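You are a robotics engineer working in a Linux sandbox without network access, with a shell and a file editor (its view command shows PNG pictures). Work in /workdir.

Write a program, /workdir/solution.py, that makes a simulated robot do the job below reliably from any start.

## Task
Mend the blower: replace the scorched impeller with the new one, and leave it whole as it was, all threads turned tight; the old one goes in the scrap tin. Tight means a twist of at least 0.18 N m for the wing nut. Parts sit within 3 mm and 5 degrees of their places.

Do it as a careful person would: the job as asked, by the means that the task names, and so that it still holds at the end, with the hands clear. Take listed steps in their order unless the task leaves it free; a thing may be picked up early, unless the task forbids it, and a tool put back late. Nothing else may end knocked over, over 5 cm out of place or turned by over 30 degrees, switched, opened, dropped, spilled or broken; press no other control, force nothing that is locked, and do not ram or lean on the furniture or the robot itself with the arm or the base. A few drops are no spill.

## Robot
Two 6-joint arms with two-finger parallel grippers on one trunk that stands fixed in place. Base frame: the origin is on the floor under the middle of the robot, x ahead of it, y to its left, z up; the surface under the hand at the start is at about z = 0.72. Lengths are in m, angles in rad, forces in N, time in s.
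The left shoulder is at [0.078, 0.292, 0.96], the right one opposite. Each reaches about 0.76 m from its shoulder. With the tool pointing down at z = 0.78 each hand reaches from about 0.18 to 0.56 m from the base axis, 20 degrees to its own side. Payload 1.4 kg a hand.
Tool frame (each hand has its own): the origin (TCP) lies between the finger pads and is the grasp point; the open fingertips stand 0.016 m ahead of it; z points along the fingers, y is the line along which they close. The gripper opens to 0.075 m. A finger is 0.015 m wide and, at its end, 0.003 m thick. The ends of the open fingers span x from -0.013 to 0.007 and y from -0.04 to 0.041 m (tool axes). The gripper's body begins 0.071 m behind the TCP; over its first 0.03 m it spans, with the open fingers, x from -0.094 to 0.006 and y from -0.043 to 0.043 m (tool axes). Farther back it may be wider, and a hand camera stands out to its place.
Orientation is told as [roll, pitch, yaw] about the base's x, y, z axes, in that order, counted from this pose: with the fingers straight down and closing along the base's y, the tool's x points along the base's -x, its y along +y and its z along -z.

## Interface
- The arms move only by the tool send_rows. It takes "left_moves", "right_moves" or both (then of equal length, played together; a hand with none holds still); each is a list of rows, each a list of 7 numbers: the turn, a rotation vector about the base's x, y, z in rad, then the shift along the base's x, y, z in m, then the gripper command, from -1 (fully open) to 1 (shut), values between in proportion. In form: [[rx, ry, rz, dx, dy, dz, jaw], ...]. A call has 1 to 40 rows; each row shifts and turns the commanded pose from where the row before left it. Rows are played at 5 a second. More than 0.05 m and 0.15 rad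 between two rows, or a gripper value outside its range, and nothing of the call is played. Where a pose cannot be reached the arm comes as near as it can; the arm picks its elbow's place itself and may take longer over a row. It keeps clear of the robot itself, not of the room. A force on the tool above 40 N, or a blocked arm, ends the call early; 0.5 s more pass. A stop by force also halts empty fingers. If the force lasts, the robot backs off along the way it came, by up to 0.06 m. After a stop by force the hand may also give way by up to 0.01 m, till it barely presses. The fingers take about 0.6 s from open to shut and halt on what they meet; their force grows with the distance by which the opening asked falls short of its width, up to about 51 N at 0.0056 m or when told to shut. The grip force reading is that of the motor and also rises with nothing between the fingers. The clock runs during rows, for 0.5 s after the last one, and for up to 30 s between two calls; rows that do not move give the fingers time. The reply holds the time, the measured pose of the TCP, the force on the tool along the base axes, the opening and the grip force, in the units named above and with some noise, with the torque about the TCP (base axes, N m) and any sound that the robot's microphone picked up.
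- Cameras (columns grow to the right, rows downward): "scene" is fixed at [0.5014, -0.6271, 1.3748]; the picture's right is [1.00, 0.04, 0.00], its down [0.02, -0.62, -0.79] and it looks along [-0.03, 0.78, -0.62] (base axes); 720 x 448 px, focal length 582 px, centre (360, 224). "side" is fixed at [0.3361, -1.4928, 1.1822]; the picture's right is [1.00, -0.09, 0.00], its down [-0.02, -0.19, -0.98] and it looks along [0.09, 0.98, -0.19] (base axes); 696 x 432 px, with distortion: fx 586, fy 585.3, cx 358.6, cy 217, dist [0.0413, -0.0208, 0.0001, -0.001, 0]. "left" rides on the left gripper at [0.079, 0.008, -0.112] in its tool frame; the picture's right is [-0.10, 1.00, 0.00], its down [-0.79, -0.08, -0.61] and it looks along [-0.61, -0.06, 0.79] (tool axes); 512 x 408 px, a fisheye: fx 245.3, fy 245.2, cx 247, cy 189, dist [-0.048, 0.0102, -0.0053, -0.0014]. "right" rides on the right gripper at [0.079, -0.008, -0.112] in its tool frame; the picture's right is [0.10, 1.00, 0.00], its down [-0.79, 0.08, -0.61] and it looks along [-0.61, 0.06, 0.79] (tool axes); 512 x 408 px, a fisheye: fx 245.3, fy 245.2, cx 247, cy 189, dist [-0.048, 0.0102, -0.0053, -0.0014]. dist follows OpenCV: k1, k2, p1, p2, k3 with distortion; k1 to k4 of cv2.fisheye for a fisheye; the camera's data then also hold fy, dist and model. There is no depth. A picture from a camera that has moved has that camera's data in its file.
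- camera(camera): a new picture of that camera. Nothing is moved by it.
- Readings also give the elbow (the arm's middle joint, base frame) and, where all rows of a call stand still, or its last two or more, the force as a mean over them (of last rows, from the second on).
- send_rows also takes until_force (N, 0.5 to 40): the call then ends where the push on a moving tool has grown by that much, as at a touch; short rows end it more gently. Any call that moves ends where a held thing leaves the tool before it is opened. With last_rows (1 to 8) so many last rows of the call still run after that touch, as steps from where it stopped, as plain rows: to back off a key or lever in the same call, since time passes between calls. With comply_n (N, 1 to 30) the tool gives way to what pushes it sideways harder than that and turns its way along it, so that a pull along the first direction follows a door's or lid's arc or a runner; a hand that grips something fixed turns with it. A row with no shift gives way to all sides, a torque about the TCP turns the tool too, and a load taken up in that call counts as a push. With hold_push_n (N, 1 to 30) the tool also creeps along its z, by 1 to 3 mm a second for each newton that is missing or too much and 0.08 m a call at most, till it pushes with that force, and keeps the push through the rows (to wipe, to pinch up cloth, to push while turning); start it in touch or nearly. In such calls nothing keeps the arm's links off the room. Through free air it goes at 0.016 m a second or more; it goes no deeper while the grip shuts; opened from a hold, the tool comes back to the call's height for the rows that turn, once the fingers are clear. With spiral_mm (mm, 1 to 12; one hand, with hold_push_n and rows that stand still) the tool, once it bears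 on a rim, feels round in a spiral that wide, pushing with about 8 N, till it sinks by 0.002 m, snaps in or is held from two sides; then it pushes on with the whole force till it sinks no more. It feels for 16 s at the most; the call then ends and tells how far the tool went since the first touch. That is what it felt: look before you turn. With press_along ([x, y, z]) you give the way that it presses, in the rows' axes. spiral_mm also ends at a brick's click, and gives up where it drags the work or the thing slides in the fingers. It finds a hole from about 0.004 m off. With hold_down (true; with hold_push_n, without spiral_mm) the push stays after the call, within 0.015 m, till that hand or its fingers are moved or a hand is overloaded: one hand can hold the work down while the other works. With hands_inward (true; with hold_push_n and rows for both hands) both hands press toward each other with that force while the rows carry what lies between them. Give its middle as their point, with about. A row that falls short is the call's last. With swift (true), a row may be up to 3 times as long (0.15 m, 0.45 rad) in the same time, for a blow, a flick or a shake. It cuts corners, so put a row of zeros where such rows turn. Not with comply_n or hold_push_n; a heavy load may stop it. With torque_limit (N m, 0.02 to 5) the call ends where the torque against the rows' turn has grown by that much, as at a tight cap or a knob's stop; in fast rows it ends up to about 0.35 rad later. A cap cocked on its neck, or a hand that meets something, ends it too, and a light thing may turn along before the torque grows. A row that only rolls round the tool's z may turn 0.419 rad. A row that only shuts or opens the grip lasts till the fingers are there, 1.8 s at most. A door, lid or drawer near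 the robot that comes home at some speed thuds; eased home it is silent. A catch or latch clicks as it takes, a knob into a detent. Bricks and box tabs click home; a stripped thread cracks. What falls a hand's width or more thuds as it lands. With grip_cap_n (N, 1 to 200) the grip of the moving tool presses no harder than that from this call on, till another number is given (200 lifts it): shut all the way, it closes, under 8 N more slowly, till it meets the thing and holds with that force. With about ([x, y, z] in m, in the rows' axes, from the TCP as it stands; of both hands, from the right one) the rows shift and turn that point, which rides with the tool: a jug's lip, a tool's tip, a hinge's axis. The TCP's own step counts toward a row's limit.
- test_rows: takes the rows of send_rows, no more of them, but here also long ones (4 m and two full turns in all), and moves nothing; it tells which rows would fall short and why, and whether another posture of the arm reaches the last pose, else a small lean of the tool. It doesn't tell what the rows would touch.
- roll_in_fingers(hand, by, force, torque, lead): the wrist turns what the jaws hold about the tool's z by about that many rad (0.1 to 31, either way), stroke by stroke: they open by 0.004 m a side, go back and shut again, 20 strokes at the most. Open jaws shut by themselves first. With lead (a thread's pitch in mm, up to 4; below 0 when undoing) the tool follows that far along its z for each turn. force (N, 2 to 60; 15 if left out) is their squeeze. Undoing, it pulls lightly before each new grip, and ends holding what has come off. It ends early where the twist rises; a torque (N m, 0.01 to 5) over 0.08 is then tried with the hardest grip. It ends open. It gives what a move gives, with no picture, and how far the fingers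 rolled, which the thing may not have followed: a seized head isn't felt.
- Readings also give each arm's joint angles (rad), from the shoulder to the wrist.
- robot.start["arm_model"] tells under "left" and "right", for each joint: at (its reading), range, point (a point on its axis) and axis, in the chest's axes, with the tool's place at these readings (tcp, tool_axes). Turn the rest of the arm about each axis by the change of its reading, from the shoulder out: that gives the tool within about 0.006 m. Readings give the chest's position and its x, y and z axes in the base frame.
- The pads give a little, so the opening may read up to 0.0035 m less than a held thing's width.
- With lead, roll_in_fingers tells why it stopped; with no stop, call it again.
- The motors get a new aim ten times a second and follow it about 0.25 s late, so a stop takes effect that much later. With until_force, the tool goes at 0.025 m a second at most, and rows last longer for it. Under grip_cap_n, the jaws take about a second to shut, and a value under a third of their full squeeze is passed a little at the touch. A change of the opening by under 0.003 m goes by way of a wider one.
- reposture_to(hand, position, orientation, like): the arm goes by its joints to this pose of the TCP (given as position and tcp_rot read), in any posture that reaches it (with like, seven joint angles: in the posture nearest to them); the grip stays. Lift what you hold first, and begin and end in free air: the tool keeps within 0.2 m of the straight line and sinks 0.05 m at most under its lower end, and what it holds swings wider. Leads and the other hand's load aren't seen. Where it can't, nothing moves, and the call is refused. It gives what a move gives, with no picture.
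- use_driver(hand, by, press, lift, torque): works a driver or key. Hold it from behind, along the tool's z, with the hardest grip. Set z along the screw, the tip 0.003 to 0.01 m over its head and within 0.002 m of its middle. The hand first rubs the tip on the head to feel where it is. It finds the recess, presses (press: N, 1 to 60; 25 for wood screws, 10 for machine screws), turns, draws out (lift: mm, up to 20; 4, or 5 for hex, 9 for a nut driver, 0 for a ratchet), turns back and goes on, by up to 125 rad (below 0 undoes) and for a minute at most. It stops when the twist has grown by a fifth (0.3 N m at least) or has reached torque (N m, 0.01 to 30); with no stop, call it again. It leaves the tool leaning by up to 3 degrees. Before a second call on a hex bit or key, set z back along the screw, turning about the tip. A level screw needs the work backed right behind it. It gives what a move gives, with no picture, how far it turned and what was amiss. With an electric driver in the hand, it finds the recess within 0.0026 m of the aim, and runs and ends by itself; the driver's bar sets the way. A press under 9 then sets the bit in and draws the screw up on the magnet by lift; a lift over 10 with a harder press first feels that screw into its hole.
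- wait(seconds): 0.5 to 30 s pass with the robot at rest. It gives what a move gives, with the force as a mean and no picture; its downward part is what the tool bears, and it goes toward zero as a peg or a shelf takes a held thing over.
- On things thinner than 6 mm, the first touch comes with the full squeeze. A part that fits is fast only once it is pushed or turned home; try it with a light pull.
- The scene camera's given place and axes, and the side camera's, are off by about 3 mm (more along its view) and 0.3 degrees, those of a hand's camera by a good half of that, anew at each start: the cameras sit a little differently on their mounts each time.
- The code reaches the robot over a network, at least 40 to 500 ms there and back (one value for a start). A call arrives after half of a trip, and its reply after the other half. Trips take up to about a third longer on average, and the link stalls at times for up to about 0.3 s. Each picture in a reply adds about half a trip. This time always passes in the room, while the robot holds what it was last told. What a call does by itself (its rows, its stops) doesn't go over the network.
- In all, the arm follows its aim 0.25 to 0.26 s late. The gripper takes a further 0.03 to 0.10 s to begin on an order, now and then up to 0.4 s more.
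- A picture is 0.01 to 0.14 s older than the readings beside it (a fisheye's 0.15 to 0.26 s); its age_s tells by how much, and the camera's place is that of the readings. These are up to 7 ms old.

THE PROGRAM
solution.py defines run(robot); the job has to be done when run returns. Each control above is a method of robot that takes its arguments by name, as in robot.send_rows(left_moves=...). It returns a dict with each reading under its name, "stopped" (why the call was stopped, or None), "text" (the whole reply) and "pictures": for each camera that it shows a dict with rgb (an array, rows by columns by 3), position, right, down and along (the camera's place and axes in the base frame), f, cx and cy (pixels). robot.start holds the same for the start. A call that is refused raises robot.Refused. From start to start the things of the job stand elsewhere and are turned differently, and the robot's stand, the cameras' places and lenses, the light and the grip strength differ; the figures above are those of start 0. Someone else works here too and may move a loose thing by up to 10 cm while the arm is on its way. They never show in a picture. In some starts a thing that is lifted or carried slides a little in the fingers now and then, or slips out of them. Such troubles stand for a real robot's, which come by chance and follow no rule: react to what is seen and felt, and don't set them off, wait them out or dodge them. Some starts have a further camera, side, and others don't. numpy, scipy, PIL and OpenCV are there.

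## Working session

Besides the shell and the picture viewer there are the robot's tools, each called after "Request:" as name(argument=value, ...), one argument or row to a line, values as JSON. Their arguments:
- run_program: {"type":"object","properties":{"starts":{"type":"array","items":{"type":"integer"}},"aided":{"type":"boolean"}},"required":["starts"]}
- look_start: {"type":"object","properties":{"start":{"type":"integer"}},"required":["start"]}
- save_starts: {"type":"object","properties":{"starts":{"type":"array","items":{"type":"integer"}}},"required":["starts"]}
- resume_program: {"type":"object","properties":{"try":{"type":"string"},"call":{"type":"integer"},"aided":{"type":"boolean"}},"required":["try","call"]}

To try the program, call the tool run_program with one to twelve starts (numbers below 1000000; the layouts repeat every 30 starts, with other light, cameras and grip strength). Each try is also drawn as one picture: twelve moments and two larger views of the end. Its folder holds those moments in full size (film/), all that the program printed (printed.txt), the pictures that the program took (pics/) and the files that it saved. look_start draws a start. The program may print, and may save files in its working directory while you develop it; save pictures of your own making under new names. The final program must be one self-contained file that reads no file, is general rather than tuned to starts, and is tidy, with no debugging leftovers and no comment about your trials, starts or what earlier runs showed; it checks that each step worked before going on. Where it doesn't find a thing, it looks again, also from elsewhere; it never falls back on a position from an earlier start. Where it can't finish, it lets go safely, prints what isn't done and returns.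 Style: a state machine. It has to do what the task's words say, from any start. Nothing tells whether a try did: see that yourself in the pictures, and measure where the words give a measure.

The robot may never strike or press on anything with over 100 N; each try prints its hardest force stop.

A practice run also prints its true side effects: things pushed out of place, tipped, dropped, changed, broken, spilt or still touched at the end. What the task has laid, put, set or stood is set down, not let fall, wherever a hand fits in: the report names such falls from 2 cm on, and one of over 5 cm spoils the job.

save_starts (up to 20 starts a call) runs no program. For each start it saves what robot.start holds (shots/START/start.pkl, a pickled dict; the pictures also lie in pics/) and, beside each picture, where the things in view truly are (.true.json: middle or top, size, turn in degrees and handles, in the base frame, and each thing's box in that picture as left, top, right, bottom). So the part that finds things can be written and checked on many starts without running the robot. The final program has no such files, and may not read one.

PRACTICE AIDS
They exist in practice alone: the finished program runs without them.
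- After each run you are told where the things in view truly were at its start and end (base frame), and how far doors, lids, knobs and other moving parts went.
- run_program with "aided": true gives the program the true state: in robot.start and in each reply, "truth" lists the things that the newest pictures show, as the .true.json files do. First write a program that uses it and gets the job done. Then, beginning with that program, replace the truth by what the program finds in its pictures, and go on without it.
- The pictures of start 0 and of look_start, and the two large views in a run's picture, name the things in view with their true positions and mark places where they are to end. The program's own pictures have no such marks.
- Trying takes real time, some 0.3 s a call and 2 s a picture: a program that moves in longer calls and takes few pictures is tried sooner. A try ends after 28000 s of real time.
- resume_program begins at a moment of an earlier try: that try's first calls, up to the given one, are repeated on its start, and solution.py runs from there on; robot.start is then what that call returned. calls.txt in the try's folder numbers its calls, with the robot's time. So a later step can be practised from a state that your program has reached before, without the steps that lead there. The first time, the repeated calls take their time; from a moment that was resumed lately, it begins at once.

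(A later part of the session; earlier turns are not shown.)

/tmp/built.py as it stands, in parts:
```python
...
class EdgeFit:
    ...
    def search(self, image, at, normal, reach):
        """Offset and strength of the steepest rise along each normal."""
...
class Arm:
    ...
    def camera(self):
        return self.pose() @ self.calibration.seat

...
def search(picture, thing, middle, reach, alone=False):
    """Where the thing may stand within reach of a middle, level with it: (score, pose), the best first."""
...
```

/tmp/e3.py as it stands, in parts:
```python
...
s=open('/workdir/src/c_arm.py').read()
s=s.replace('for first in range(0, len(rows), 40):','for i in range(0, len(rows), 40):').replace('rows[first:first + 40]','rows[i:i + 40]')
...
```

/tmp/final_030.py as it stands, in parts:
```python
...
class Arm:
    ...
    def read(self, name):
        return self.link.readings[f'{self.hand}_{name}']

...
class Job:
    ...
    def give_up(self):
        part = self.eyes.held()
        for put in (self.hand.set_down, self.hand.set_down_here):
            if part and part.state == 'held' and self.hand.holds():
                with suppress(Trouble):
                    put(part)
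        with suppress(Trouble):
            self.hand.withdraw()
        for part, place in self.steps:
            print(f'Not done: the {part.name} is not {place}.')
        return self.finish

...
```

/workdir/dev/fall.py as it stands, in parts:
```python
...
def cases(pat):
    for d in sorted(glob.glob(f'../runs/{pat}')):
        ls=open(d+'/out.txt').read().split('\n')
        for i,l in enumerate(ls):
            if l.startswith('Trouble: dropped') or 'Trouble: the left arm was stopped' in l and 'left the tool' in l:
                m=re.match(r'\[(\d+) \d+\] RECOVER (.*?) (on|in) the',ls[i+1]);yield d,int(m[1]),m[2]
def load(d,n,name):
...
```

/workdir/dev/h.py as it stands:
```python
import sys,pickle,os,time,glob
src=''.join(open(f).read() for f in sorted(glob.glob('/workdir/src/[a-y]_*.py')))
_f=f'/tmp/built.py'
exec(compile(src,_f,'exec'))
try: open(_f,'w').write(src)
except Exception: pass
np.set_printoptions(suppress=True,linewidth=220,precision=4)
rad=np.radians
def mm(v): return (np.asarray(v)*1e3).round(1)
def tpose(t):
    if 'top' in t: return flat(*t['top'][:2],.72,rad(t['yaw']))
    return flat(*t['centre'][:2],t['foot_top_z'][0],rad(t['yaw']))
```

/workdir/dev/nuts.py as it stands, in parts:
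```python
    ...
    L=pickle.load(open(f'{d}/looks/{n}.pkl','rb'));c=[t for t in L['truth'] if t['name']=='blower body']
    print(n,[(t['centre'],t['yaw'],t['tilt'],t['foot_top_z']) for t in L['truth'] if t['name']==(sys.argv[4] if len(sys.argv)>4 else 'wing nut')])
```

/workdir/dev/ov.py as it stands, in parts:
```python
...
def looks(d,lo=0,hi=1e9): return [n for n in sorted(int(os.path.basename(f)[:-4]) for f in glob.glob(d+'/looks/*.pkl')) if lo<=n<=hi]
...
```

Request:
run_program(
  starts=[66,67,68,69,70,71,72,73,74,75,76,77],
)

```text
start 66: the program ran to its end; ended at 1453 s after 778 calls; force stops 0; side effects: none; picture: runs/030_start66/film.png
truly, at the start (base frame, m): blower body middle [0.541, 0.115, 0.762], turned -110.0 degrees; blue fan cover middle [0.523, 0.122, 0.799], turned -110.0 degrees; finger guard middle [0.523, 0.122, 0.804], turned -110.0 degrees; impeller middle [0.621, 0.383, 0.747], turned 91.0 degrees; wing nut middle [0.547, 0.189, 0.805], turned -110.0 degrees; wing nut middle [0.499, 0.054, 0.805], turned -110.0 degrees; scorched impeller middle [0.523, 0.122, 0.787], turned -110.0 degrees; scrap tin top [0.612, -0.165, 0.724], turned -106.0 degrees; spares board middle [0.58, 0.341, 0.724], turned -87.0 degrees; scrap tin middle [0.612, -0.165, 0.737], turned -106.0 degrees
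truly, at the end (base frame, m): blower body middle [0.54, 0.116, 0.762], turned -110.0 degrees; blue fan cover middle [0.522, 0.122, 0.799], turned -109.0 degrees; finger guard middle [0.523, 0.122, 0.804], turned -110.0 degrees; impeller middle [0.522, 0.122, 0.787], turned 70.0 degrees; wing nut middle [0.546, 0.19, 0.805], turned -110.0 degrees; wing nut middle [0.498, 0.054, 0.805], turned 4.0 degrees; scorched impeller middle [0.612, -0.163, 0.743], turned 139.0 degrees; scrap tin top [0.614, -0.167, 0.724], turned -106.0 degrees; spares board middle [0.58, 0.341, 0.724], turned -88.0 degrees
truly, parts that move: smoker lid turns from 0 (shut) to 102 (open) degrees: -0 at the start, -0 to -0 on the way, -0 at the end
Done: the wing nut is on the table.
Done: the wing nut is on the table.
Done: the finger guard is on the table.
Done: the fan cover is on the table.
Done: the scorched impeller is in the tin.
Done: the new impeller is on the blower.
Done: the fan cover is on the blower.
Done: the finger guard is on the blower.
The wing nut is tight, at a twist of 0.46 N m.
Done: the wing nut is on the blower.
The wing nut is tight, at a twist of 0.55 N m.
Done: the wing nut is on the blower.

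start 67: the program ran to its end; ended at 1435 s after 739 calls; force stops 0; side effects: none; picture: runs/030_start67/film.png
truly, at the start (base frame, m): blower body middle [0.393, 0.066, 0.762], turned -22.0 degrees; blue fan cover middle [0.386, 0.048, 0.799], turned -22.0 degrees; finger guard middle [0.386, 0.048, 0.804], turned -22.0 degrees; impeller middle [0.363, 0.322, 0.745], turned 41.0 degrees; wing nut middle [0.319, 0.075, 0.805], turned -22.0 degrees; wing nut middle [0.453, 0.021, 0.805], turned -22.0 degrees; scorched impeller middle [0.386, 0.048, 0.787], turned -22.0 degrees; scrap tin top [0.656, -0.027, 0.724], turned -54.0 degrees; spares board middle [0.259, 0.339, 0.724], turned -37.0 degrees; leaflet middle [0.645, 0.328, 0.853], turned -35.0 degrees; scrap tin middle [0.656, -0.027, 0.737], turned -54.0 degrees; sauce cup middle [0.573, -0.191, 0.632], turned -45.0 degrees
truly, at the end (base frame, m): blower body middle [0.393, 0.066, 0.762], turned -22.0 degrees; blue fan cover middle [0.386, 0.048, 0.799], turned -22.0 degrees; finger guard middle [0.386, 0.048, 0.804], turned -23.0 degrees; impeller middle [0.385, 0.048, 0.787], turned 23.0 degrees; wing nut middle [0.319, 0.075, 0.805], turned -30.0 degrees; wing nut middle [0.452, 0.021, 0.805], turned -98.0 degrees; scorched impeller middle [0.646, -0.021, 0.743], turned -120.0 degrees; scrap tin top [0.657, -0.027, 0.724], turned -54.0 degrees; spares board middle [0.259, 0.339, 0.724], turned -37.0 degrees; leaflet middle [0.645, 0.328, 0.853], turned -35.0 degrees
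Done: the wing nut is on the table.
Done: the wing nut is on the table.
Done: the finger guard is on the table.
Done: the fan cover is on the table.
Done: the scorched impeller is in the tin.
Done: the new impeller is on the blower.
Done: the fan cover is on the blower.
Done: the finger guard is on the blower.
The wing nut is tight, at a twist of 0.42 N m.
Done: the wing nut is on the blower.
The wing nut is tight, at a twist of 0.46 N m.
Done: the wing nut is on the blower.

start 68: the program ran to its end; ended at 1479 s after 758 calls; force stops 0; side effects: none; picture: runs/030_start68/film.png
truly, at the start (base frame, m): blower body middle [0.354, 0.069, 0.762], turned -52.0 degrees; blue fan cover middle [0.339, 0.057, 0.799], turned -52.0 degrees; finger guard middle [0.339, 0.057, 0.804], turned -52.0 degrees; impeller middle [0.27, 0.284, 0.747], turned 74.0 degrees; wing nut middle [0.294, 0.114, 0.805], turned -52.0 degrees; wing nut middle [0.383, 0.001, 0.805], turned -52.0 degrees; scorched impeller middle [0.339, 0.057, 0.787], turned -52.0 degrees; scrap tin top [0.657, -0.036, 0.724], turned -68.0 degrees; spares board middle [0.258, 0.308, 0.724], turned -62.0 degrees; scrap tin middle [0.657, -0.036, 0.737], turned -68.0 degrees; leaflet middle [0.602, 0.366, 0.853], turned -37.0 degrees
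truly, at the end (base frame, m): blower body middle [0.354, 0.068, 0.762], turned -52.0 degrees; blue fan cover middle [0.339, 0.057, 0.799], turned -52.0 degrees; finger guard middle [0.339, 0.057, 0.804], turned -52.0 degrees; impeller middle [0.339, 0.057, 0.787], turned -52.0 degrees; wing nut middle [0.294, 0.113, 0.805], turned 2.0 degrees; wing nut middle [0.383, 0.0, 0.805], turned -3.0 degrees; scorched impeller middle [0.651, -0.029, 0.743], turned -119.0 degrees; scrap tin top [0.658, -0.037, 0.724], turned -68.0 degrees; spares board middle [0.258, 0.308, 0.724], turned -62.0 degrees; leaflet middle [0.602, 0.366, 0.853], turned -37.0 degrees
Done: the wing nut is on the table.
Done: the wing nut is on the table.
Done: the finger guard is on the table.
Done: the fan cover is on the table.
Done: the scorched impeller is in the tin.
Done: the new impeller is on the blower.
Done: the fan cover is on the blower.
Done: the finger guard is on the blower.
The wing nut is tight, at a twist of 0.54 N m.
Done: the wing nut is on the blower.
The wing nut is tight, at a twist of 0.59 N m.
Done: the wing nut is on the blower.

start 69: the program ran to its end; ended at 1461 s after 719 calls; force stops 0; side effects: none; picture: runs/030_start69/film.png
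truly, at the start (base frame, m): blower body middle [0.48, 0.17, 0.762], turned -22.0 degrees; blue fan cover middle [0.473, 0.152, 0.799], turned -22.0 degrees; finger guard middle [0.473, 0.152, 0.804], turned -22.0 degrees; impeller middle [0.319, 0.316, 0.747], turned 164.0 degrees; wing nut middle [0.406, 0.179, 0.805], turned -22.0 degrees; wing nut middle [0.54, 0.125, 0.805], turned -22.0 degrees; scorched impeller middle [0.473, 0.152, 0.787], turned -22.0 degrees; scrap tin top [0.703, -0.003, 0.724], turned -48.0 degrees; spares board middle [0.307, 0.356, 0.724], turned -57.0 degrees; leaflet middle [0.736, 0.297, 0.853], turned -44.0 degrees
truly, at the end (base frame, m): blower body middle [0.48, 0.169, 0.762], turned -25.0 degrees; blue fan cover middle [0.473, 0.151, 0.799], turned -25.0 degrees; finger guard middle [0.473, 0.152, 0.804], turned -25.0 degrees; impeller middle [0.473, 0.152, 0.787], turned -160.0 degrees; wing nut middle [0.407, 0.182, 0.805], turned -64.0 degrees; wing nut middle [0.538, 0.122, 0.805], turned 13.0 degrees; scorched impeller middle [0.693, -0.001, 0.743], turned -116.0 degrees; scrap tin top [0.704, -0.003, 0.724], turned -48.0 degrees; spares board middle [0.307, 0.356, 0.724], turned -57.0 degrees
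Done: the wing nut is on the table.
Done: the wing nut is on the table.
Done: the finger guard is on the table.
Done: the fan cover is on the table.
Done: the scorched impeller is in the tin.
Done: the new impeller is on the blower.
Done: the fan cover is on the blower.
Done: the finger guard is on the blower.
The wing nut is tight, at a twist of 1.17 N m.
Done: the wing nut is on the blower.
The wing nut is tight, at a twist of 0.55 N m.
Done: the wing nut is on the blower.

start 70: the program ran to its end; ended at 1417 s after 796 calls; force stops 0; side effects: none; picture: runs/030_start70/film.png
truly, at the start (base frame, m): blower body middle [0.388, 0.067, 0.762], turned -27.0 degrees; blue fan cover middle [0.38, 0.05, 0.799], turned -27.0 degrees; finger guard middle [0.38, 0.05, 0.804], turned -27.0 degrees; impeller middle [0.272, 0.206, 0.747], turned 158.0 degrees; wing nut middle [0.315, 0.083, 0.805], turned -27.0 degrees; wing nut middle [0.444, 0.018, 0.805], turned -27.0 degrees; scorched impeller middle [0.38, 0.05, 0.787], turned -27.0 degrees; scrap tin top [0.644, -0.029, 0.724], turned -9.0 degrees; spares board middle [0.265, 0.284, 0.724], turned -39.0 degrees; take-away box right side middle [0.241, 0.101, 0.611], turned to 0.0 degrees (shut 90.0, open 0.0); take-away box right back ear middle [0.322, 0.02, 0.611], turned to 0.0 degrees (shut 90.0, open 0.0); take-away box right front ear middle [0.159, 0.183, 0.611], turned to -0.0 degrees (shut 90.0, open 0.0); take-away box right lid wing middle [0.41, -0.054, 0.611], turned to 0.0 degrees (shut 90.0, open 0.0); leaflet middle [0.601, 0.372, 0.853], turned -53.0 degrees; scrap tin middle [0.644, -0.029, 0.737], turned -9.0 degrees
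truly, at the end (base frame, m): blower body middle [0.387, 0.068, 0.762], turned -27.0 degrees; blue fan cover middle [0.378, 0.051, 0.799], turned -27.0 degrees; finger guard middle [0.378, 0.051, 0.804], turned -27.0 degrees; impeller middle [0.379, 0.051, 0.787], turned -162.0 degrees; wing nut middle [0.314, 0.083, 0.805], turned -3.0 degrees; wing nut middle [0.443, 0.019, 0.805], turned 8.0 degrees; scorched impeller middle [0.639, -0.021, 0.743], turned -118.0 degrees; scrap tin top [0.646, -0.029, 0.724], turned -9.0 degrees; spares board middle [0.265, 0.284, 0.724], turned -39.0 degrees; leaflet middle [0.601, 0.372, 0.853], turned -53.0 degrees; serving board middle [0.127, 0.375, 0.615], turned -45.0 degrees; take-away box right front ear middle [0.159, 0.183, 0.611], turned to -0.0 degrees (shut 90.0, open 0.0); take-away box right side middle [0.241, 0.101, 0.611], turned to 0.0 degrees (shut 90.0, open 0.0)
truly, parts that move: take-away box right side turns from 90 (shut) to 0 (open) degrees: 0 at the start, 0 to 0 on the way, 0 at the end; take-away box right back ear turns from 90 (shut) to 0 (open) degrees: 0 at the start, 0 to 0 on the way, 0 at the end; take-away box right front ear turns from 90 (shut) to 0 (open) degrees: -0 at the start, -0 to -0 on the way, -0 at the end; take-away box right lid wing turns from 90 (shut) to 0 (open) degrees: 0 at the start, 0 to 0 on the way, 0 at the end
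Done: the wing nut is on the table.
Done: the wing nut is on the table.
Done: the finger guard is on the table.
Done: the fan cover is on the table.
Done: the scorched impeller is in the tin.
Done: the new impeller is on the blower.
Done: the fan cover is on the blower.
Done: the finger guard is on the blower.
The wing nut is tight, at a twist of 0.57 N m.
Done: the wing nut is on the blower.
The wing nut is tight, at a twist of 0.52 N m.
Done: the wing nut is on the blower.

start 71: the program ran to its end; ended at 1902 s after 1191 calls; force stops 0; side effects: none; picture: runs/030_start71/film.png
truly, at the start (base frame, m): blower body middle [0.558, 0.094, 0.762], turned -113.0 degrees; blue fan cover middle [0.54, 0.101, 0.799], turned -113.0 degrees; finger guard middle [0.54, 0.101, 0.804], turned -113.0 degrees; impeller middle [0.596, 0.321, 0.747], turned -126.0 degrees; wing nut middle [0.568, 0.167, 0.805], turned -113.0 degrees; wing nut middle [0.512, 0.035, 0.805], turned -113.0 degrees; scorched impeller middle [0.54, 0.101, 0.787], turned -113.0 degrees; scrap tin top [0.607, -0.147, 0.724], turned -84.0 degrees; scrap tin middle [0.607, -0.147, 0.737], turned -84.0 degrees
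truly, at the end (base frame, m): blower body middle [0.556, 0.095, 0.762], turned -112.0 degrees; blue fan cover middle [0.539, 0.103, 0.799], turned -112.0 degrees; finger guard middle [0.539, 0.102, 0.804], turned -112.0 degrees; impeller middle [0.538, 0.102, 0.787], turned -157.0 degrees; wing nut middle [0.566, 0.169, 0.806], turned -91.0 degrees; wing nut middle [0.511, 0.035, 0.806], turned -100.0 degrees; scorched impeller middle [0.602, -0.142, 0.743], turned 140.0 degrees; scrap tin top [0.609, -0.149, 0.724], turned -84.0 degrees; spares board middle [0.578, 0.369, 0.724], turned -120.0 degrees
truly, parts that move: smoker lid turns from 0 (shut) to 102 (open) degrees: -0 at the start, -0 to -0 on the way, -0 at the end
Done: the wing nut is on the table.
Trouble: the left arm was stopped: stopped in row 2 (left hand): the held thing left the tool; the commanded pose is now the measured one.
Done: the wing nut is on the table.
Done: the finger guard is on the table.
Done: the fan cover is on the table.
Done: the scorched impeller is in the tin.
Done: the new impeller is on the blower.
Done: the fan cover is on the blower.
Done: the finger guard is on the blower.
The wing nut is tight, at a twist of 0.99 N m.
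Done: the wing nut is on the blower.
The wing nut is tight, at a twist of 0.79 N m.
Done: the wing nut is on the blower.

start 72: the program ran to its end; ended at 1576 s after 758 calls; force stops 0; side effects: none; picture: runs/030_start72/film.png
truly, at the start (base frame, m): blower body middle [0.385, 0.111, 0.762], turned -36.0 degrees; blue fan cover middle [0.374, 0.096, 0.799], turned -36.0 degrees; finger guard middle [0.374, 0.096, 0.804], turned -36.0 degrees; impeller middle [0.331, 0.302, 0.747], turned 119.0 degrees; wing nut middle [0.316, 0.139, 0.805], turned -36.0 degrees; wing nut middle [0.432, 0.053, 0.805], turned -36.0 degrees; scorched impeller middle [0.374, 0.096, 0.787], turned -36.0 degrees; scrap tin top [0.716, 0.037, 0.724], turned -28.0 degrees; spares board middle [0.313, 0.361, 0.724], turned -49.0 degrees; take-away box right back ear middle [0.357, 0.056, 0.611], turned to 0.0 degrees (shut 90.0, open 0.0); take-away box right side middle [0.276, 0.137, 0.611], turned to 0.0 degrees (shut 90.0, open 0.0); take-away box right lid wing middle [0.446, -0.018, 0.611], turned to 0.0 degrees (shut 90.0, open 0.0); take-away box right front ear middle [0.195, 0.218, 0.611], turned to -0.0 degrees (shut 90.0, open 0.0); leaflet middle [0.575, 0.453, 0.853], turned -45.0 degrees
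truly, at the end (base frame, m): blower body middle [0.386, 0.111, 0.762], turned -37.0 degrees; blue fan cover middle [0.375, 0.096, 0.799], turned -37.0 degrees; finger guard middle [0.375, 0.096, 0.804], turned -37.0 degrees; impeller middle [0.374, 0.096, 0.787], turned 98.0 degrees; wing nut middle [0.316, 0.139, 0.805], turned 6.0 degrees; wing nut middle [0.432, 0.053, 0.805], turned 7.0 degrees; scorched impeller middle [0.711, 0.044, 0.743], turned -111.0 degrees; scrap tin top [0.717, 0.037, 0.724], turned -28.0 degrees; spares board middle [0.313, 0.361, 0.724], turned -49.0 degrees; leaflet middle [0.575, 0.453, 0.853], turned -45.0 degrees; take-away box right front ear middle [0.195, 0.218, 0.611], turned to -0.0 degrees (shut 90.0, open 0.0); take-away box right side middle [0.276, 0.137, 0.611], turned to 0.0 degrees (shut 90.0, open 0.0)
truly, parts that move: take-away box right back ear turns from 90 (shut) to 0 (open) degrees: 0 at the start, 0 to 0 on the way, 0 at the end; take-away box right side turns from 90 (shut) to 0 (open) degrees: 0 at the start, 0 to 0 on the way, 0 at the end; take-away box right lid wing turns from 90 (shut) to 0 (open) degrees: 0 at the start, 0 to 0 on the way, 0 at the end; take-away box right front ear turns from 90 (shut) to 0 (open) degrees: -0 at the start, -0 to -0 on the way, -0 at the end
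Done: the wing nut is on the table.
Done: the wing nut is on the table.
Done: the finger guard is on the table.
Done: the fan cover is on the table.
Done: the scorched impeller is in the tin.
Done: the new impeller is on the blower.
Done: the fan cover is on the blower.
Done: the finger guard is on the blower.
The wing nut is tight, at a twist of 0.53 N m.
Done: the wing nut is on the blower.
The wing nut is tight, at a twist of 0.51 N m.
Done: the wing nut is on the blower.

start 73: the program ran to its end; ended at 1692 s after 955 calls; force stops 0; side effects: none; picture: runs/030_start73/film.png
truly, at the start (base frame, m): blower body middle [0.411, 0.036, 0.762], turned -31.0 degrees; blue fan cover middle [0.401, 0.019, 0.799], turned -31.0 degrees; finger guard middle [0.401, 0.019, 0.804], turned -31.0 degrees; impeller middle [0.326, 0.35, 0.745], turned 131.0 degrees; wing nut middle [0.34, 0.057, 0.805], turned -31.0 degrees; wing nut middle [0.463, -0.018, 0.805], turned -31.0 degrees; scorched impeller middle [0.401, 0.019, 0.787], turned -31.0 degrees; scrap tin top [0.684, -0.048, 0.724], turned -63.0 degrees; spares board middle [0.266, 0.296, 0.724], turned -21.0 degrees; leaflet middle [0.681, 0.232, 0.853], turned -46.0 degrees
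truly, at the end (base frame, m): blower body middle [0.412, 0.035, 0.762], turned -32.0 degrees; blue fan cover middle [0.403, 0.019, 0.799], turned -32.0 degrees; finger guard middle [0.403, 0.018, 0.804], turned -31.0 degrees; impeller middle [0.402, 0.019, 0.787], turned 103.0 degrees; wing nut middle [0.341, 0.056, 0.805], turned -44.0 degrees; wing nut middle [0.463, -0.019, 0.805], turned -48.0 degrees; scorched impeller middle [0.683, -0.042, 0.743], turned -117.0 degrees; scrap tin top [0.685, -0.049, 0.724], turned -63.0 degrees; spares board middle [0.266, 0.296, 0.724], turned -21.0 degrees
Done: the wing nut is on the table.
Done: the wing nut is on the table.
Done: the finger guard is on the table.
Done: the fan cover is on the table.
Done: the scorched impeller is in the tin.
Done: the new impeller is on the blower.
Done: the fan cover is on the blower.
Done: the finger guard is on the blower.
The wing nut is tight, at a twist of 0.82 N m.
Done: the wing nut is on the blower.
The wing nut is tight, at a twist of 0.60 N m.
Done: the wing nut is on the blower.

start 74: the program ran to its end; ended at 1417 s after 816 calls; force stops 0; side effects: none; picture: runs/030_start74/film.png
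truly, at the start (base frame, m): blower body middle [0.433, 0.122, 0.762], turned -18.0 degrees; blue fan cover middle [0.427, 0.104, 0.799], turned -18.0 degrees; finger guard middle [0.427, 0.104, 0.804], turned -18.0 degrees; impeller middle [0.227, 0.393, 0.747], turned 0.0 degrees; wing nut middle [0.359, 0.127, 0.805], turned -18.0 degrees; wing nut middle [0.496, 0.081, 0.805], turned -18.0 degrees; scorched impeller middle [0.427, 0.104, 0.787], turned -18.0 degrees; scrap tin top [0.64, -0.023, 0.724], turned -66.0 degrees; spares board middle [0.247, 0.335, 0.724], turned -55.0 degrees; leaflet middle [0.652, 0.287, 0.853], turned -51.0 degrees; take-away box front wall middle [0.249, 0.274, 0.611], turned to -0.0 degrees (shut 90.0, open 0.0); take-away box middle [0.331, 0.192, 0.611], turned -135.0 degrees; take-away box right back ear middle [0.322, 0.02, 0.611], turned to 0.0 degrees (shut 90.0, open 0.0); take-away box inner wall middle [0.207, 0.316, 0.611], turned to -0.0 degrees (shut 90.0, open 0.0); take-away box right lid wing middle [0.41, -0.054, 0.611], turned to 0.0 degrees (shut 90.0, open 0.0); take-away box right side middle [0.241, 0.101, 0.611], turned to 0.0 degrees (shut 90.0, open 0.0)
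truly, at the end (base frame, m): blower body middle [0.433, 0.122, 0.762], turned -19.0 degrees; blue fan cover middle [0.426, 0.105, 0.799], turned -19.0 degrees; finger guard middle [0.426, 0.104, 0.804], turned -19.0 degrees; impeller middle [0.427, 0.104, 0.787], turned -109.0 degrees; wing nut middle [0.359, 0.127, 0.805], turned 10.0 degrees; wing nut middle [0.495, 0.081, 0.805], turned 9.0 degrees; scorched impeller middle [0.63, -0.014, 0.743], turned -118.0 degrees; scrap tin top [0.643, -0.025, 0.724], turned -66.0 degrees; spares board middle [0.248, 0.335, 0.724], turned -55.0 degrees; take-away box front wall middle [0.249, 0.274, 0.611], turned to -0.0 degrees (shut 90.0, open 0.0); take-away box inner wall middle [0.207, 0.316, 0.611], turned to -0.0 degrees (shut 90.0, open 0.0); take-away box middle [0.331, 0.192, 0.611], turned -135.0 degrees; take-away box right front ear middle [0.159, 0.183, 0.611], turned to -0.0 degrees (shut 90.0, open 0.0); serving board middle [0.127, 0.375, 0.615], turned -45.0 degrees; leaflet middle [0.652, 0.287, 0.853], turned -51.0 degrees; take-away box right side middle [0.241, 0.101, 0.611], turned to 0.0 degrees (shut 90.0, open 0.0)
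truly, parts that move: take-away box front wall turns from 90 (shut) to 0 (open) degrees: -0 at the start, -0 to -0 on the way, -0 at the end; take-away box right back ear turns from 90 (shut) to 0 (open) degrees: 0 at the start, 0 to 0 on the way, 0 at the end; take-away box inner wall turns from 90 (shut) to 0 (open) degrees: -0 at the start, -0 to -0 on the way, -0 at the end; take-away box right lid wing turns from 90 (shut) to 0 (open) degrees: 0 at the start, 0 to 0 on the way, 0 at the end; take-away box right side turns from 90 (shut) to 0 (open) degrees: 0 at the start, 0 to 0 on the way, 0 at the end; take-away box right front ear turns from 90 (shut) to 0 (open) degrees: -0 at the start, -0 to -0 on the way, -0 at the end; take-away box back wall turns from 90 (shut) to 0 (open) degrees: -0 at the start, -0 to -0 on the way, -0 at the end; take-away box lid turns from 90 (shut) to 0 (open) degrees: 0 at the start, 0 to 0 on the way, 0 at the end
Done: the wing nut is on the table.
Done: the wing nut is on the table.
Done: the finger guard is on the table.
Done: the fan cover is on the table.
Done: the scorched impeller is in the tin.
Done: the new impeller is on the blower.
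Done: the fan cover is on the blower.
Done: the finger guard is on the blower.
The wing nut is tight, at a twist of 0.48 N m.
Done: the wing nut is on the blower.
The wing nut is tight, at a twist of 0.55 N m.
Done: the wing nut is on the blower.

start 75: the program ran to its end; ended at 1410 s after 725 calls; force stops 0; side effects: none; picture: runs/030_start75/film.png
truly, at the start (base frame, m): blower body middle [0.402, 0.07, 0.762], turned -18.0 degrees; blue fan cover middle [0.396, 0.052, 0.799], turned -18.0 degrees; finger guard middle [0.396, 0.052, 0.804], turned -18.0 degrees; impeller middle [0.327, 0.375, 0.744], turned 44.0 degrees; wing nut middle [0.328, 0.075, 0.805], turned -18.0 degrees; wing nut middle [0.465, 0.029, 0.805], turned -18.0 degrees; scorched impeller middle [0.396, 0.052, 0.787], turned -18.0 degrees; scrap tin top [0.696, -0.048, 0.724], turned -81.0 degrees; spares board middle [0.282, 0.291, 0.724], turned -60.0 degrees; take-away box right back ear middle [0.357, -0.015, 0.611], turned to 0.0 degrees (shut 90.0, open 0.0); take-away box right lid wing middle [0.446, -0.089, 0.611], turned to 0.0 degrees (shut 90.0, open 0.0); take-away box right side middle [0.276, 0.066, 0.611], turned to 0.0 degrees (shut 90.0, open 0.0); take-away box right front ear middle [0.195, 0.148, 0.611], turned to -0.0 degrees (shut 90.0, open 0.0)
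truly, at the end (base frame, m): blower body middle [0.402, 0.071, 0.762], turned -19.0 degrees; blue fan cover middle [0.396, 0.053, 0.799], turned -19.0 degrees; finger guard middle [0.396, 0.052, 0.804], turned -20.0 degrees; impeller middle [0.396, 0.053, 0.787], turned 26.0 degrees; wing nut middle [0.328, 0.076, 0.805], turned -3.0 degrees; wing nut middle [0.464, 0.029, 0.805], turned 1.0 degrees; scorched impeller middle [0.694, -0.044, 0.743], turned -119.0 degrees; scrap tin top [0.697, -0.049, 0.724], turned -81.0 degrees; spares board middle [0.282, 0.291, 0.724], turned -60.0 degrees; serving board middle [0.163, 0.339, 0.615], turned -45.0 degrees; take-away box right front ear middle [0.195, 0.148, 0.611], turned to -0.0 degrees (shut 90.0, open 0.0)
truly, parts that move: take-away box right back ear turns from 90 (shut) to 0 (open) degrees: 0 at the start, 0 to 0 on the way, 0 at the end; take-away box right lid wing turns from 90 (shut) to 0 (open) degrees: 0 at the start, 0 to 0 on the way, 0 at the end; take-away box right side turns from 90 (shut) to 0 (open) degrees: 0 at the start, 0 to 0 on the way, 0 at the end; take-away box right front ear turns from 90 (shut) to 0 (open) degrees: -0 at the start, -0 to -0 on the way, -0 at the end
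Done: the wing nut is on the table.
Done: the wing nut is on the table.
Done: the finger guard is on the table.
Done: the fan cover is on the table.
Done: the scorched impeller is in the tin.
Done: the new impeller is on the blower.
Done: the fan cover is on the blower.
Done: the finger guard is on the blower.
The wing nut is tight, at a twist of 0.56 N m.
Done: the wing nut is on the blower.
The wing nut is tight, at a twist of 1.11 N m.
Done: the wing nut is on the blower.

start 76: the program ran to its end; ended at 1735 s after 920 calls; force stops 0; side effects: none; picture: runs/030_start76/film.png
truly, at the start (base frame, m): blower body middle [0.426, 0.039, 0.762], turned -41.0 degrees; blue fan cover middle [0.414, 0.024, 0.799], turned -41.0 degrees; finger guard middle [0.414, 0.024, 0.804], turned -41.0 degrees; impeller middle [0.354, 0.346, 0.745], turned 50.0 degrees; wing nut middle [0.359, 0.071, 0.805], turned -41.0 degrees; wing nut middle [0.468, -0.023, 0.805], turned -41.0 degrees; scorched impeller middle [0.414, 0.024, 0.787], turned -41.0 degrees; scrap tin top [0.666, -0.044, 0.724], turned -45.0 degrees; spares board middle [0.337, 0.265, 0.724], turned -33.0 degrees; scrap tin middle [0.666, -0.044, 0.737], turned -45.0 degrees; leaflet middle [0.692, 0.194, 0.853], turned -49.0 degrees
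truly, at the end (base frame, m): blower body middle [0.426, 0.037, 0.762], turned -41.0 degrees; blue fan cover middle [0.414, 0.023, 0.799], turned -41.0 degrees; finger guard middle [0.414, 0.023, 0.804], turned -41.0 degrees; impeller middle [0.413, 0.023, 0.787], turned 4.0 degrees; wing nut middle [0.359, 0.071, 0.805], turned 7.0 degrees; wing nut middle [0.468, -0.024, 0.805], turned -43.0 degrees; scorched impeller middle [0.659, -0.038, 0.743], turned -119.0 degrees; scrap tin top [0.668, -0.045, 0.724], turned -45.0 degrees; spares board middle [0.337, 0.265, 0.724], turned -33.0 degrees
Done: the wing nut is on the table.
Done: the wing nut is on the table.
Done: the finger guard is on the table.
Done: the fan cover is on the table.
Done: the scorched impeller is in the tin.
Done: the new impeller is on the blower.
Done: the fan cover is on the blower.
Done: the finger guard is on the blower.
The wing nut is tight, at a twist of 0.53 N m.
Done: the wing nut is on the blower.
The wing nut is tight, at a twist of 0.50 N m.
Done: the wing nut is on the blower.

start 77: the program ran to its end; ended at 1591 s after 916 calls; force stops 0; side effects: none; picture: runs/030_start77/film.png
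truly, at the start (base frame, m): blower body middle [0.408, 0.011, 0.762], turned -60.0 degrees; blue fan cover middle [0.391, 0.001, 0.799], turned -60.0 degrees; finger guard middle [0.391, 0.001, 0.804], turned -60.0 degrees; impeller middle [0.354, 0.285, 0.747], turned -55.0 degrees; wing nut middle [0.356, 0.064, 0.805], turned -60.0 degrees; wing nut middle [0.427, -0.061, 0.805], turned -60.0 degrees; scorched impeller middle [0.391, 0.001, 0.787], turned -60.0 degrees; scrap tin top [0.674, -0.05, 0.724], turned -49.0 degrees; spares board middle [0.311, 0.288, 0.724], turned -65.0 degrees; take-away box right side middle [0.276, 0.066, 0.611], turned to 0.0 degrees (shut 90.0, open 0.0); take-away box right back ear middle [0.357, -0.015, 0.611], turned to 0.0 degrees (shut 90.0, open 0.0); take-away box right front ear middle [0.195, 0.148, 0.611], turned to -0.0 degrees (shut 90.0, open 0.0); take-away box right lid wing middle [0.446, -0.089, 0.611], turned to 0.0 degrees (shut 90.0, open 0.0); leaflet middle [0.701, 0.244, 0.853], turned -49.0 degrees; scrap tin middle [0.674, -0.05, 0.737], turned -49.0 degrees
truly, at the end (base frame, m): blower body middle [0.408, 0.011, 0.762], turned -60.0 degrees; blue fan cover middle [0.391, 0.001, 0.799], turned -61.0 degrees; finger guard middle [0.392, 0.001, 0.804], turned -61.0 degrees; impeller middle [0.391, 0.001, 0.787], turned -106.0 degrees; wing nut middle [0.356, 0.064, 0.805], turned -124.0 degrees; wing nut middle [0.427, -0.061, 0.805], turned -3.0 degrees; scorched impeller middle [0.666, -0.044, 0.743], turned -120.0 degrees; scrap tin top [0.674, -0.05, 0.724], turned -49.0 degrees; spares board middle [0.311, 0.288, 0.724], turned -65.0 degrees; take-away box right front ear middle [0.195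, 0.148, 0.611], turned to -0.0 degrees (shut 90.0, open 0.0)
truly, parts that move: take-away box right side turns from 90 (shut) to 0 (open) degrees: 0 at the start, 0 to 0 on the way, 0 at the end; take-away box right back ear turns from 90 (shut) to 0 (open) degrees: 0 at the start, 0 to 0 on the way, 0 at the end; take-away box right front ear turns from 90 (shut) to 0 (open) degrees: -0 at the start, -0 to -0 on the way, -0 at the end; take-away box right lid wing turns from 90 (shut) to 0 (open) degrees: 0 at the start, 0 to 0 on the way, 0 at the end
Done: the wing nut is on the table.
Done: the wing nut is on the table.
Done: the finger guard is on the table.
Done: the fan cover is on the table.
Done: the scorched impeller is in the tin.
Done: the new impeller is on the blower.
Done: the fan cover is on the blower.
Done: the finger guard is on the blower.
The wing nut is tight, at a twist of 0.74 N m.
Done: the wing nut is on the blower.
The wing nut is tight, at a twist of 0.50 N m.
Done: the wing nut is on the blower.
```

```bash
cd /workdir/dev; cp /tmp/final_030.py final_030.py; tail -22 ../runs/030_start71/calls.txt | tr '\n' ';'; echo; ls ../runs/030_start71; python - <<'E'
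from ov import *
for d in sorted(glob.glob('../runs/02[0-3]_start*')):
    ns=looks(d)
    if not ns or 'Not done' in open(d+'/out.txt').read(): continue
    L=pickle.load(open(f'{d}/looks/{ns[-1]}.pkl','rb'))
    print(d[8:].replace('_start',':'),[(t['centre'][2],t['foot_top_z'][0]) for t in L['truth'] if t['name']=='wing nut' and t['centre'][2]!=.805],end=' ')
E
```

```text
1170 1866.9 s send_rows;1171 1868.3 s send_rows;1172 1869.5 s send_rows;1173 1871.7 s send_rows;1174 1871.9 s camera;1175 1873.9 s send_rows;1176 1875.9 s send_rows;1177 1879.8 s send_rows;1178 1881.2 s send_rows;1179 1882.3 s send_rows;1180 1884.4 s send_rows;1181 1884.7 s camera;1182 1886.6 s send_rows;1183 1887.7 s send_rows;1184 1889.1 s send_rows;1185 1890.3 s send_rows;1186 1891.7 s send_rows;1187 1893.1 s send_rows;1188 1894.5 s send_rows;1189 1896.0 s send_rows;1190 1898.0 s send_rows;1191 1902.0 s send_rows;
calls.txt
film
film.png
pics
printed.txt
solution.py
020:12 [] 021:13 [] 021:23 [] 021:24 [] 021:26 [] 021:28 [] 022:31 [] 022:32 [] 022:33 [] 022:34 [] 022:35 [] 022:36 [] 022:37 [] 022:38 [] 022:39 [] 022:40 [] 023:42 [] 023:43 [] 023:44 [] 023:45 [] 023:46 [] 023:47 [] 023:48 [] 023:49 [] 023:50 [] 023:51 [] 023:53 [] 
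```

View /workdir/runs/030_start71/film.png

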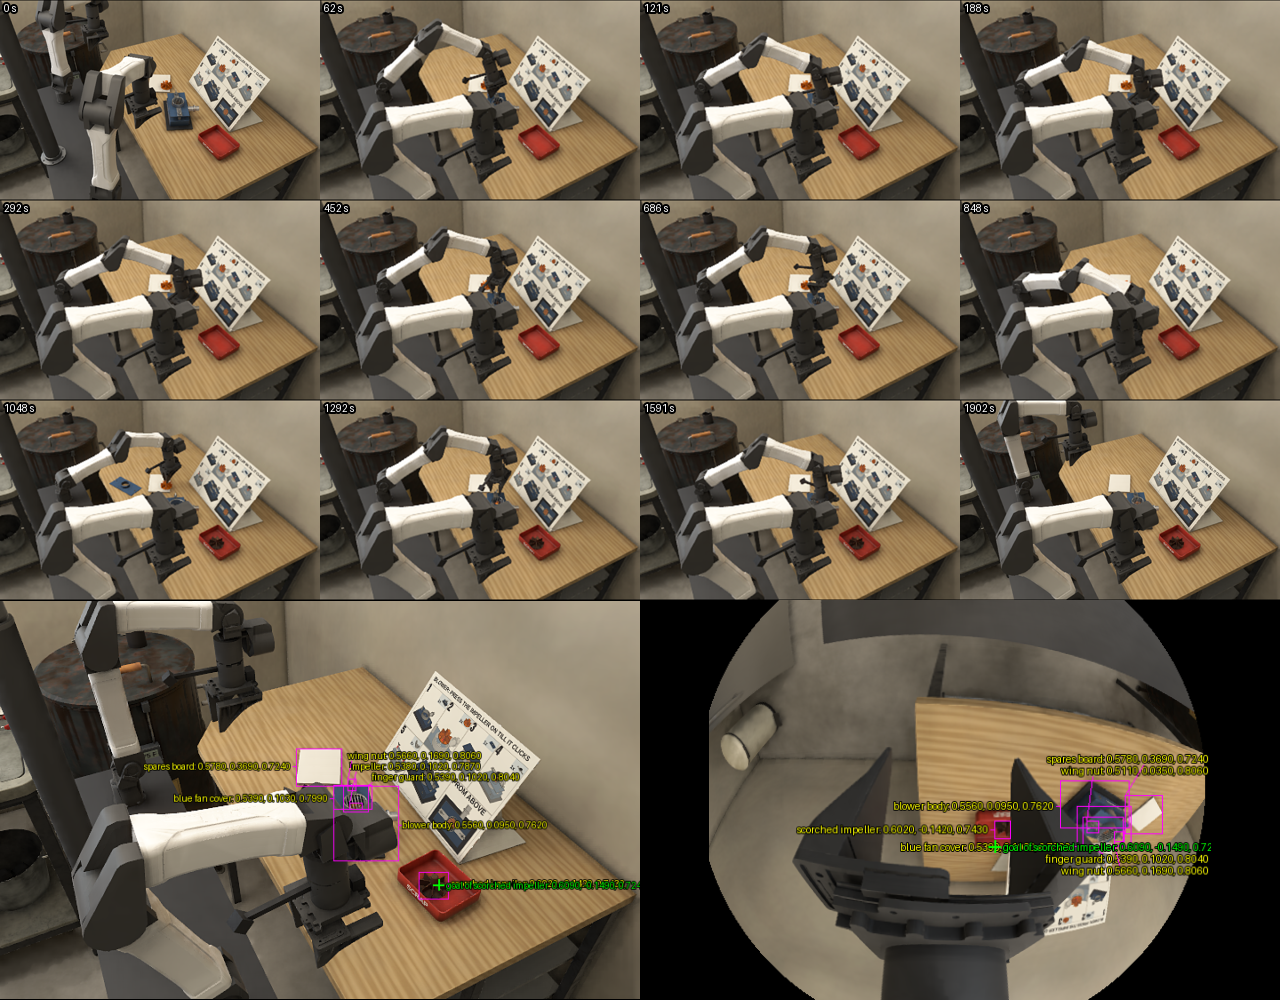

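```bash
cd /workdir/dev; python - <<'E'
from ov import *
for d in ['../runs/028_start41','../runs/028_start36']:
    for n in looks(d,40,130)[:11]:
        L=pickle.load(open(f'{d}/looks/{n}.pkl','rb'))
        print(n,[(t['centre'][2],t['foot_top_z'],t['yaw']) for t in L['truth'] if t['name']=='wing nut' and t['centre'][1]>.12],end=' ')
    print()
E
cat > ../solution.py <<'E'
import numpy as np
def run(robot):
    def show(r):
        t=robot.camera(camera='left')['truth']
        print(r['left_moment'],r['left_width'],round(r['left_tcp_rot'][2],2),r['stopped'],[(x['centre'],x['foot_top_z'],x['yaw']) for x in t if x['name'] in('wing nut',)],[x['yaw'] for x in t if x['name']=='blower body'])
    show(robot.start)
    for k in range(3): show(robot.send_rows(left_moves=[[0,0,-.08,0,0,0,1],[0,0,0,0,0,0,1]]))
    for k in range(7): show(robot.send_rows(left_moves=[[0,0,.14,0,0,0,1],[0,0,0,0,0,0,1]]))
    print([(x['name'],x.get('foot_top_z'),x.get('tilt')) for x in robot.camera(camera='left')['truth']][:8])
E
```

```text
40 [(0.805, [0.796, 0.814], -113.0)] 42 [(0.805, [0.796, 0.814], -113.0)] 44 [(0.805, [0.796, 0.814], -113.0)] 46 [(0.805, [0.796, 0.814], -113.0)] 48 [(0.805, [0.796, 0.814], -113.0)] 50 [(0.805, [0.796, 0.814], -113.0)] 53 [(0.805, [0.796, 0.814], -113.0)] 55 [(0.805, [0.796, 0.814], -113.0)] 57 [(0.805, [0.796, 0.814], -113.0)] 65 [(0.805, [0.796, 0.814], -113.0)] 72 [(0.805, [0.796, 0.814], -113.0)] 
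40 [(0.805, [0.796, 0.814], -110.0)] 42 [(0.805, [0.796, 0.814], -110.0)] 44 [(0.805, [0.796, 0.814], -110.0)] 46 [(0.805, [0.796, 0.814], -110.0)] 48 [(0.805, [0.796, 0.814], -110.0)] 50 [(0.805, [0.796, 0.814], -110.0)] 53 [(0.805, [0.796, 0.814], -110.0)] 55 [(0.805, [0.796, 0.814], -110.0)] 57 [(0.805, [0.796, 0.814], -110.0)] 64 [(0.805, [0.796, 0.814], -110.0)] 72 [(0.805, [0.796, 0.814], -110.0)] 
```

Request:
resume_program(
  try="030_start71",
  call=1188,
  aided=true,
)

```text
start 71: the program ran to its end; ended at 1910 s after 22 calls; force stops 0; side effects: blower nut is still touched; picture: runs/031_start71/film.png
truly, at the start (base frame, m): blower body middle [0.558, 0.094, 0.762], turned -113.0 degrees; blue fan cover middle [0.54, 0.101, 0.799], turned -113.0 degrees; finger guard middle [0.54, 0.101, 0.804], turned -113.0 degrees; impeller middle [0.596, 0.321, 0.747], turned -126.0 degrees; wing nut middle [0.568, 0.167, 0.805], turned -113.0 degrees; wing nut middle [0.512, 0.035, 0.805], turned -113.0 degrees; scorched impeller middle [0.54, 0.101, 0.787], turned -113.0 degrees; scrap tin top [0.607, -0.147, 0.724], turned -84.0 degrees; scrap tin middle [0.607, -0.147, 0.737], turned -84.0 degrees
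truly, at the end (base frame, m): blower body middle [0.555, 0.095, 0.762], turned -113.0 degrees; blue fan cover middle [0.538, 0.102, 0.799], turned -113.0 degrees; finger guard middle [0.538, 0.102, 0.804], turned -113.0 degrees; impeller middle [0.538, 0.102, 0.787], turned -157.0 degrees; wing nut middle [0.565, 0.168, 0.806], turned -91.0 degrees; wing nut middle [0.51, 0.035, 0.806], turned -61.0 degrees; scorched impeller middle [0.602, -0.142, 0.743], turned 140.0 degrees; scrap tin top [0.609, -0.149, 0.724], turned -84.0 degrees; scrap tin middle [0.609, -0.149, 0.737], turned -84.0 degrees; leaflet middle [0.812, 0.09, 0.853], turned -95.0 degrees; spares board middle [0.578, 0.369, 0.724], turned -120.0 degrees
truly, parts that move: smoker lid turns from 0 (shut) to 102 (open) degrees: -0 at the start, -0 to -0 on the way, -0 at the end
[0.66, 0.56, 0.76] 0.0328 -0.11 None [([0.566, 0.169, 0.806], [0.797, 0.815], -91.0), ([0.511, 0.035, 0.806], [0.797, 0.815], -100.0)] [-112.0]
[0.24, 0.39, 0.62] 0.0328 -0.2 None [([0.565, 0.168, 0.806], [0.797, 0.815], -91.0), ([0.51, 0.035, 0.806], [0.797, 0.815], -104.0)] [-113.0]
[0.41, 0.37, 0.36] 0.0328 -0.3 None [([0.565, 0.168, 0.806], [0.797, 0.815], -91.0), ([0.51, 0.035, 0.806], [0.797, 0.815], -109.0)] [-113.0]
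[0.1, 0.15, 0.24] 0.0328 -0.4 None [([0.565, 0.168, 0.806], [0.797, 0.815], -91.0), ([0.51, 0.035, 0.806], [0.797, 0.815], -115.0)] [-113.0]
[0.29, 0.13, -0.18] 0.0328 -0.31 None [([0.565, 0.168, 0.806], [0.797, 0.815], -91.0), ([0.51, 0.035, 0.806], [0.797, 0.815], -110.0)] [-113.0]
[0.17, 0.0, -0.1] 0.0328 -0.18 None [([0.565, 0.168, 0.806], [0.797, 0.815], -91.0), ([0.51, 0.035, 0.806], [0.797, 0.815], -102.0)] [-113.0]
[0.13, 0.01, -0.07] 0.0328 -0.03 None [([0.565, 0.168, 0.806], [0.797, 0.815], -91.0), ([0.51, 0.035, 0.806], [0.797, 0.815], -93.0)] [-113.0]
[0.02, 0.06, -0.1] 0.0328 0.12 None [([0.565, 0.168, 0.806], [0.797, 0.815], -91.0), ([0.51, 0.035, 0.806], [0.797, 0.815], -86.0)] [-113.0]
[0.13, 0.13, -0.11] 0.0328 0.25 None [([0.565, 0.168, 0.806], [0.797, 0.815], -91.0), ([0.51, 0.035, 0.806], [0.797, 0.815], -78.0)] [-113.0]
[-0.11, -0.06, -0.11] 0.0328 0.4 None [([0.565, 0.168, 0.806], [0.797, 0.815], -91.0), ([0.51, 0.035, 0.806], [0.797, 0.815], -69.0)] [-113.0]
[-0.29, -0.16, -0.09] 0.0328 0.54 None [([0.565, 0.168, 0.806], [0.797, 0.815], -91.0), ([0.51, 0.035, 0.806], [0.797, 0.815], -61.0)] [-113.0]
[('blower body', [0.72, 0.804], 0), ('blue fan cover', [0.79, 0.808], 0), ('finger guard', [0.794, 0.815], 0), ('impeller', [0.767, 0.806], 0), ('wing nut', [0.797, 0.815], 0), ('wing nut', [0.797, 0.815], 0), ('scorched impeller', [0.724, 0.763], 0), ('scrap tin', None, None)]
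```

```bash
cd /workdir/dev; python - <<'E'
from ov import *
import re
d='../runs/028_start41'
print([(n,[(t['centre'][2],t['yaw']) for t in pickle.load(open(f'{d}/looks/{n}.pkl','rb'))['truth'] if t['name']=='wing nut' and t['centre'][1]<.12]) for n in looks(d,55,130)[:8]])
for d in sorted(glob.glob('../runs/02[23]_start*')):
    ls=open(d+'/out.txt').read().split('\n');res=[];on=False;seq=[]
    for l in ls:
        if 'DELIVER wing nut on the blower' in l: on=True;seq=[]
        if 'CHECK wing nut on the blower' in l and on:
            on=False;k=len(seq)
            while k and seq[k-1][0]==-7: k-=1
            res.append(f"z{seq[-1][1]} w{seq[-1][3][:5]} M{[s[2] for s in seq[max(k-1,0):]][-6:]} nearly {sum(1 for s in seq[:k-1] if s[0]==-7)}")
        m=re.search(r'turn (-?\d+) (\w+) z ([\d.]+) Mz (-?[\d.]+) .* w ([\d.]+)',l)
        if on and m: seq.append((int(m[1]),float(m[3]),float(m[4]),m[5]))
    if res: print(d[-2:],' | '.join(res).replace(', ',' ').replace('0.','.'))
E
```

```text
[(55, [(0.805, -113.0)]), (57, [(0.805, -113.0)]), (65, [(0.805, -75.0)]), (72, [(0.805, 14.0)]), (80, [(0.806, 104.0)]), (88, [(0.806, -166.0)]), (95, [(0.806, -77.0)]), (102, [(0.806, 13.0)])]
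31 z76.0 w.012 M[-.03 .3 .31 .46 .53] nearly 0 | z76.0 w.012 M[-.09 .25 .35 .38 .44 .55] nearly 0
32 z76.0 w.012 M[-.03 .34 .25 .38 .5 .54] nearly 0 | z76.0 w.012 M[-.06 .24 .4 .39 .43 .53] nearly 0
33 z76.0 w.012 M[-.01 .22 .3 .4 .45] nearly 0 | z76.0 w.002 M[.15 .35 .48 .49] nearly 8
34 z76.0 w.012 M[-.04 .28 .32 .4 .47] nearly 0 | z76.0 w.012 M[-.05 .23 .26 .4 .42] nearly 0
35 z76.0 w.012 M[-.1 .22 .09 .38 .54 .48] nearly 0 | z76.0 w.012 M[-.06 .38 .46 .55] nearly 7
36 z76.0 w.013 M[-.3 .32 .49 .57] nearly 1 | z76.0 w.012 M[.3 .23 .13 .22 .46 .57] nearly 0
37 z76.0 w.012 M[-.06 .2 .35 .42 .56] nearly 0 | z76.0 w.012 M[-.04 .28 .4 .42] nearly 0
38 z76.0 w.012 M[-.06 .36 .42 .48] nearly 0 | z76.0 w.012 M[-.11 .3 .34 .44 .58] nearly 0
39 z76.0 w.012 M[-.04 .3 .37 .48 .56] nearly 0 | z76.0 w.012 M[-.02 .36 .55 .58] nearly 2
40 z76.0 w.012 M[-.08 .22 .34 .49 .46] nearly 0 | z76.0 w.012 M[-.08 .27 .39 .38 .48 .51] nearly 0
42 z76.0 w.012 M[.0 .29 .36 .44 .59] nearly 0 | z76.0 w.012 M[-.07 .29 .36 .45 .48] nearly 0
43 z76.0 w.012 M[-.02 .29 .37 .41 .54] nearly 0 | z76.0 w.012 M[-.09 .24 .31 .33 .5 .56] nearly 0
44 z76.0 w.012 M[-.07 .26 .49 .44] nearly 3 | z76.0 w.012 M[-.12 .27 .37 .44 .52] nearly 0
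45 z76.0 w.012 M[-.04 .16 .29 .62 .99] nearly 2 | z76.0 w.012 M[-.05 .44 .61] nearly 3
46 z76.0 w.012 M[-.02 .29 .43 .45] nearly 0 | z76.0 w.012 M[-.05 .38 .32 .38 .47 .49] nearly 0
47 z76.0 w.012 M[-.03 .46 .41] nearly 0 | z76.0 w.012 M[-.11 .29 .4 .48] nearly 1
48 z76.0 w.012 M[.0 .29 .35 .43 .53] nearly 0 | z76.0 w.012 M[.08 .57 .73] nearly 3
49 z76.0 w.012 M[-.05 .33 .48 .51] nearly 0 | z76.0 w.012 M[-.05 .56 .57] nearly 8
50 z76.0 w.012 M[-.03 .3 .33 .51 .5] nearly 0 | z76.0 w.013 M[-.02 .2 .63 1.21] nearly 2
51 z76.0 w.012 M[-.08 .32 .42 .52] nearly 0 | z76.0 w.013 M[-.05 .3 .22 .21 .74 1.24] nearly 0
53 z76.0 w.012 M[.01 .4 .4] nearly 0 | z76.0 w.012 M[-.06 .28 .31 .41 .52] nearly 0
```

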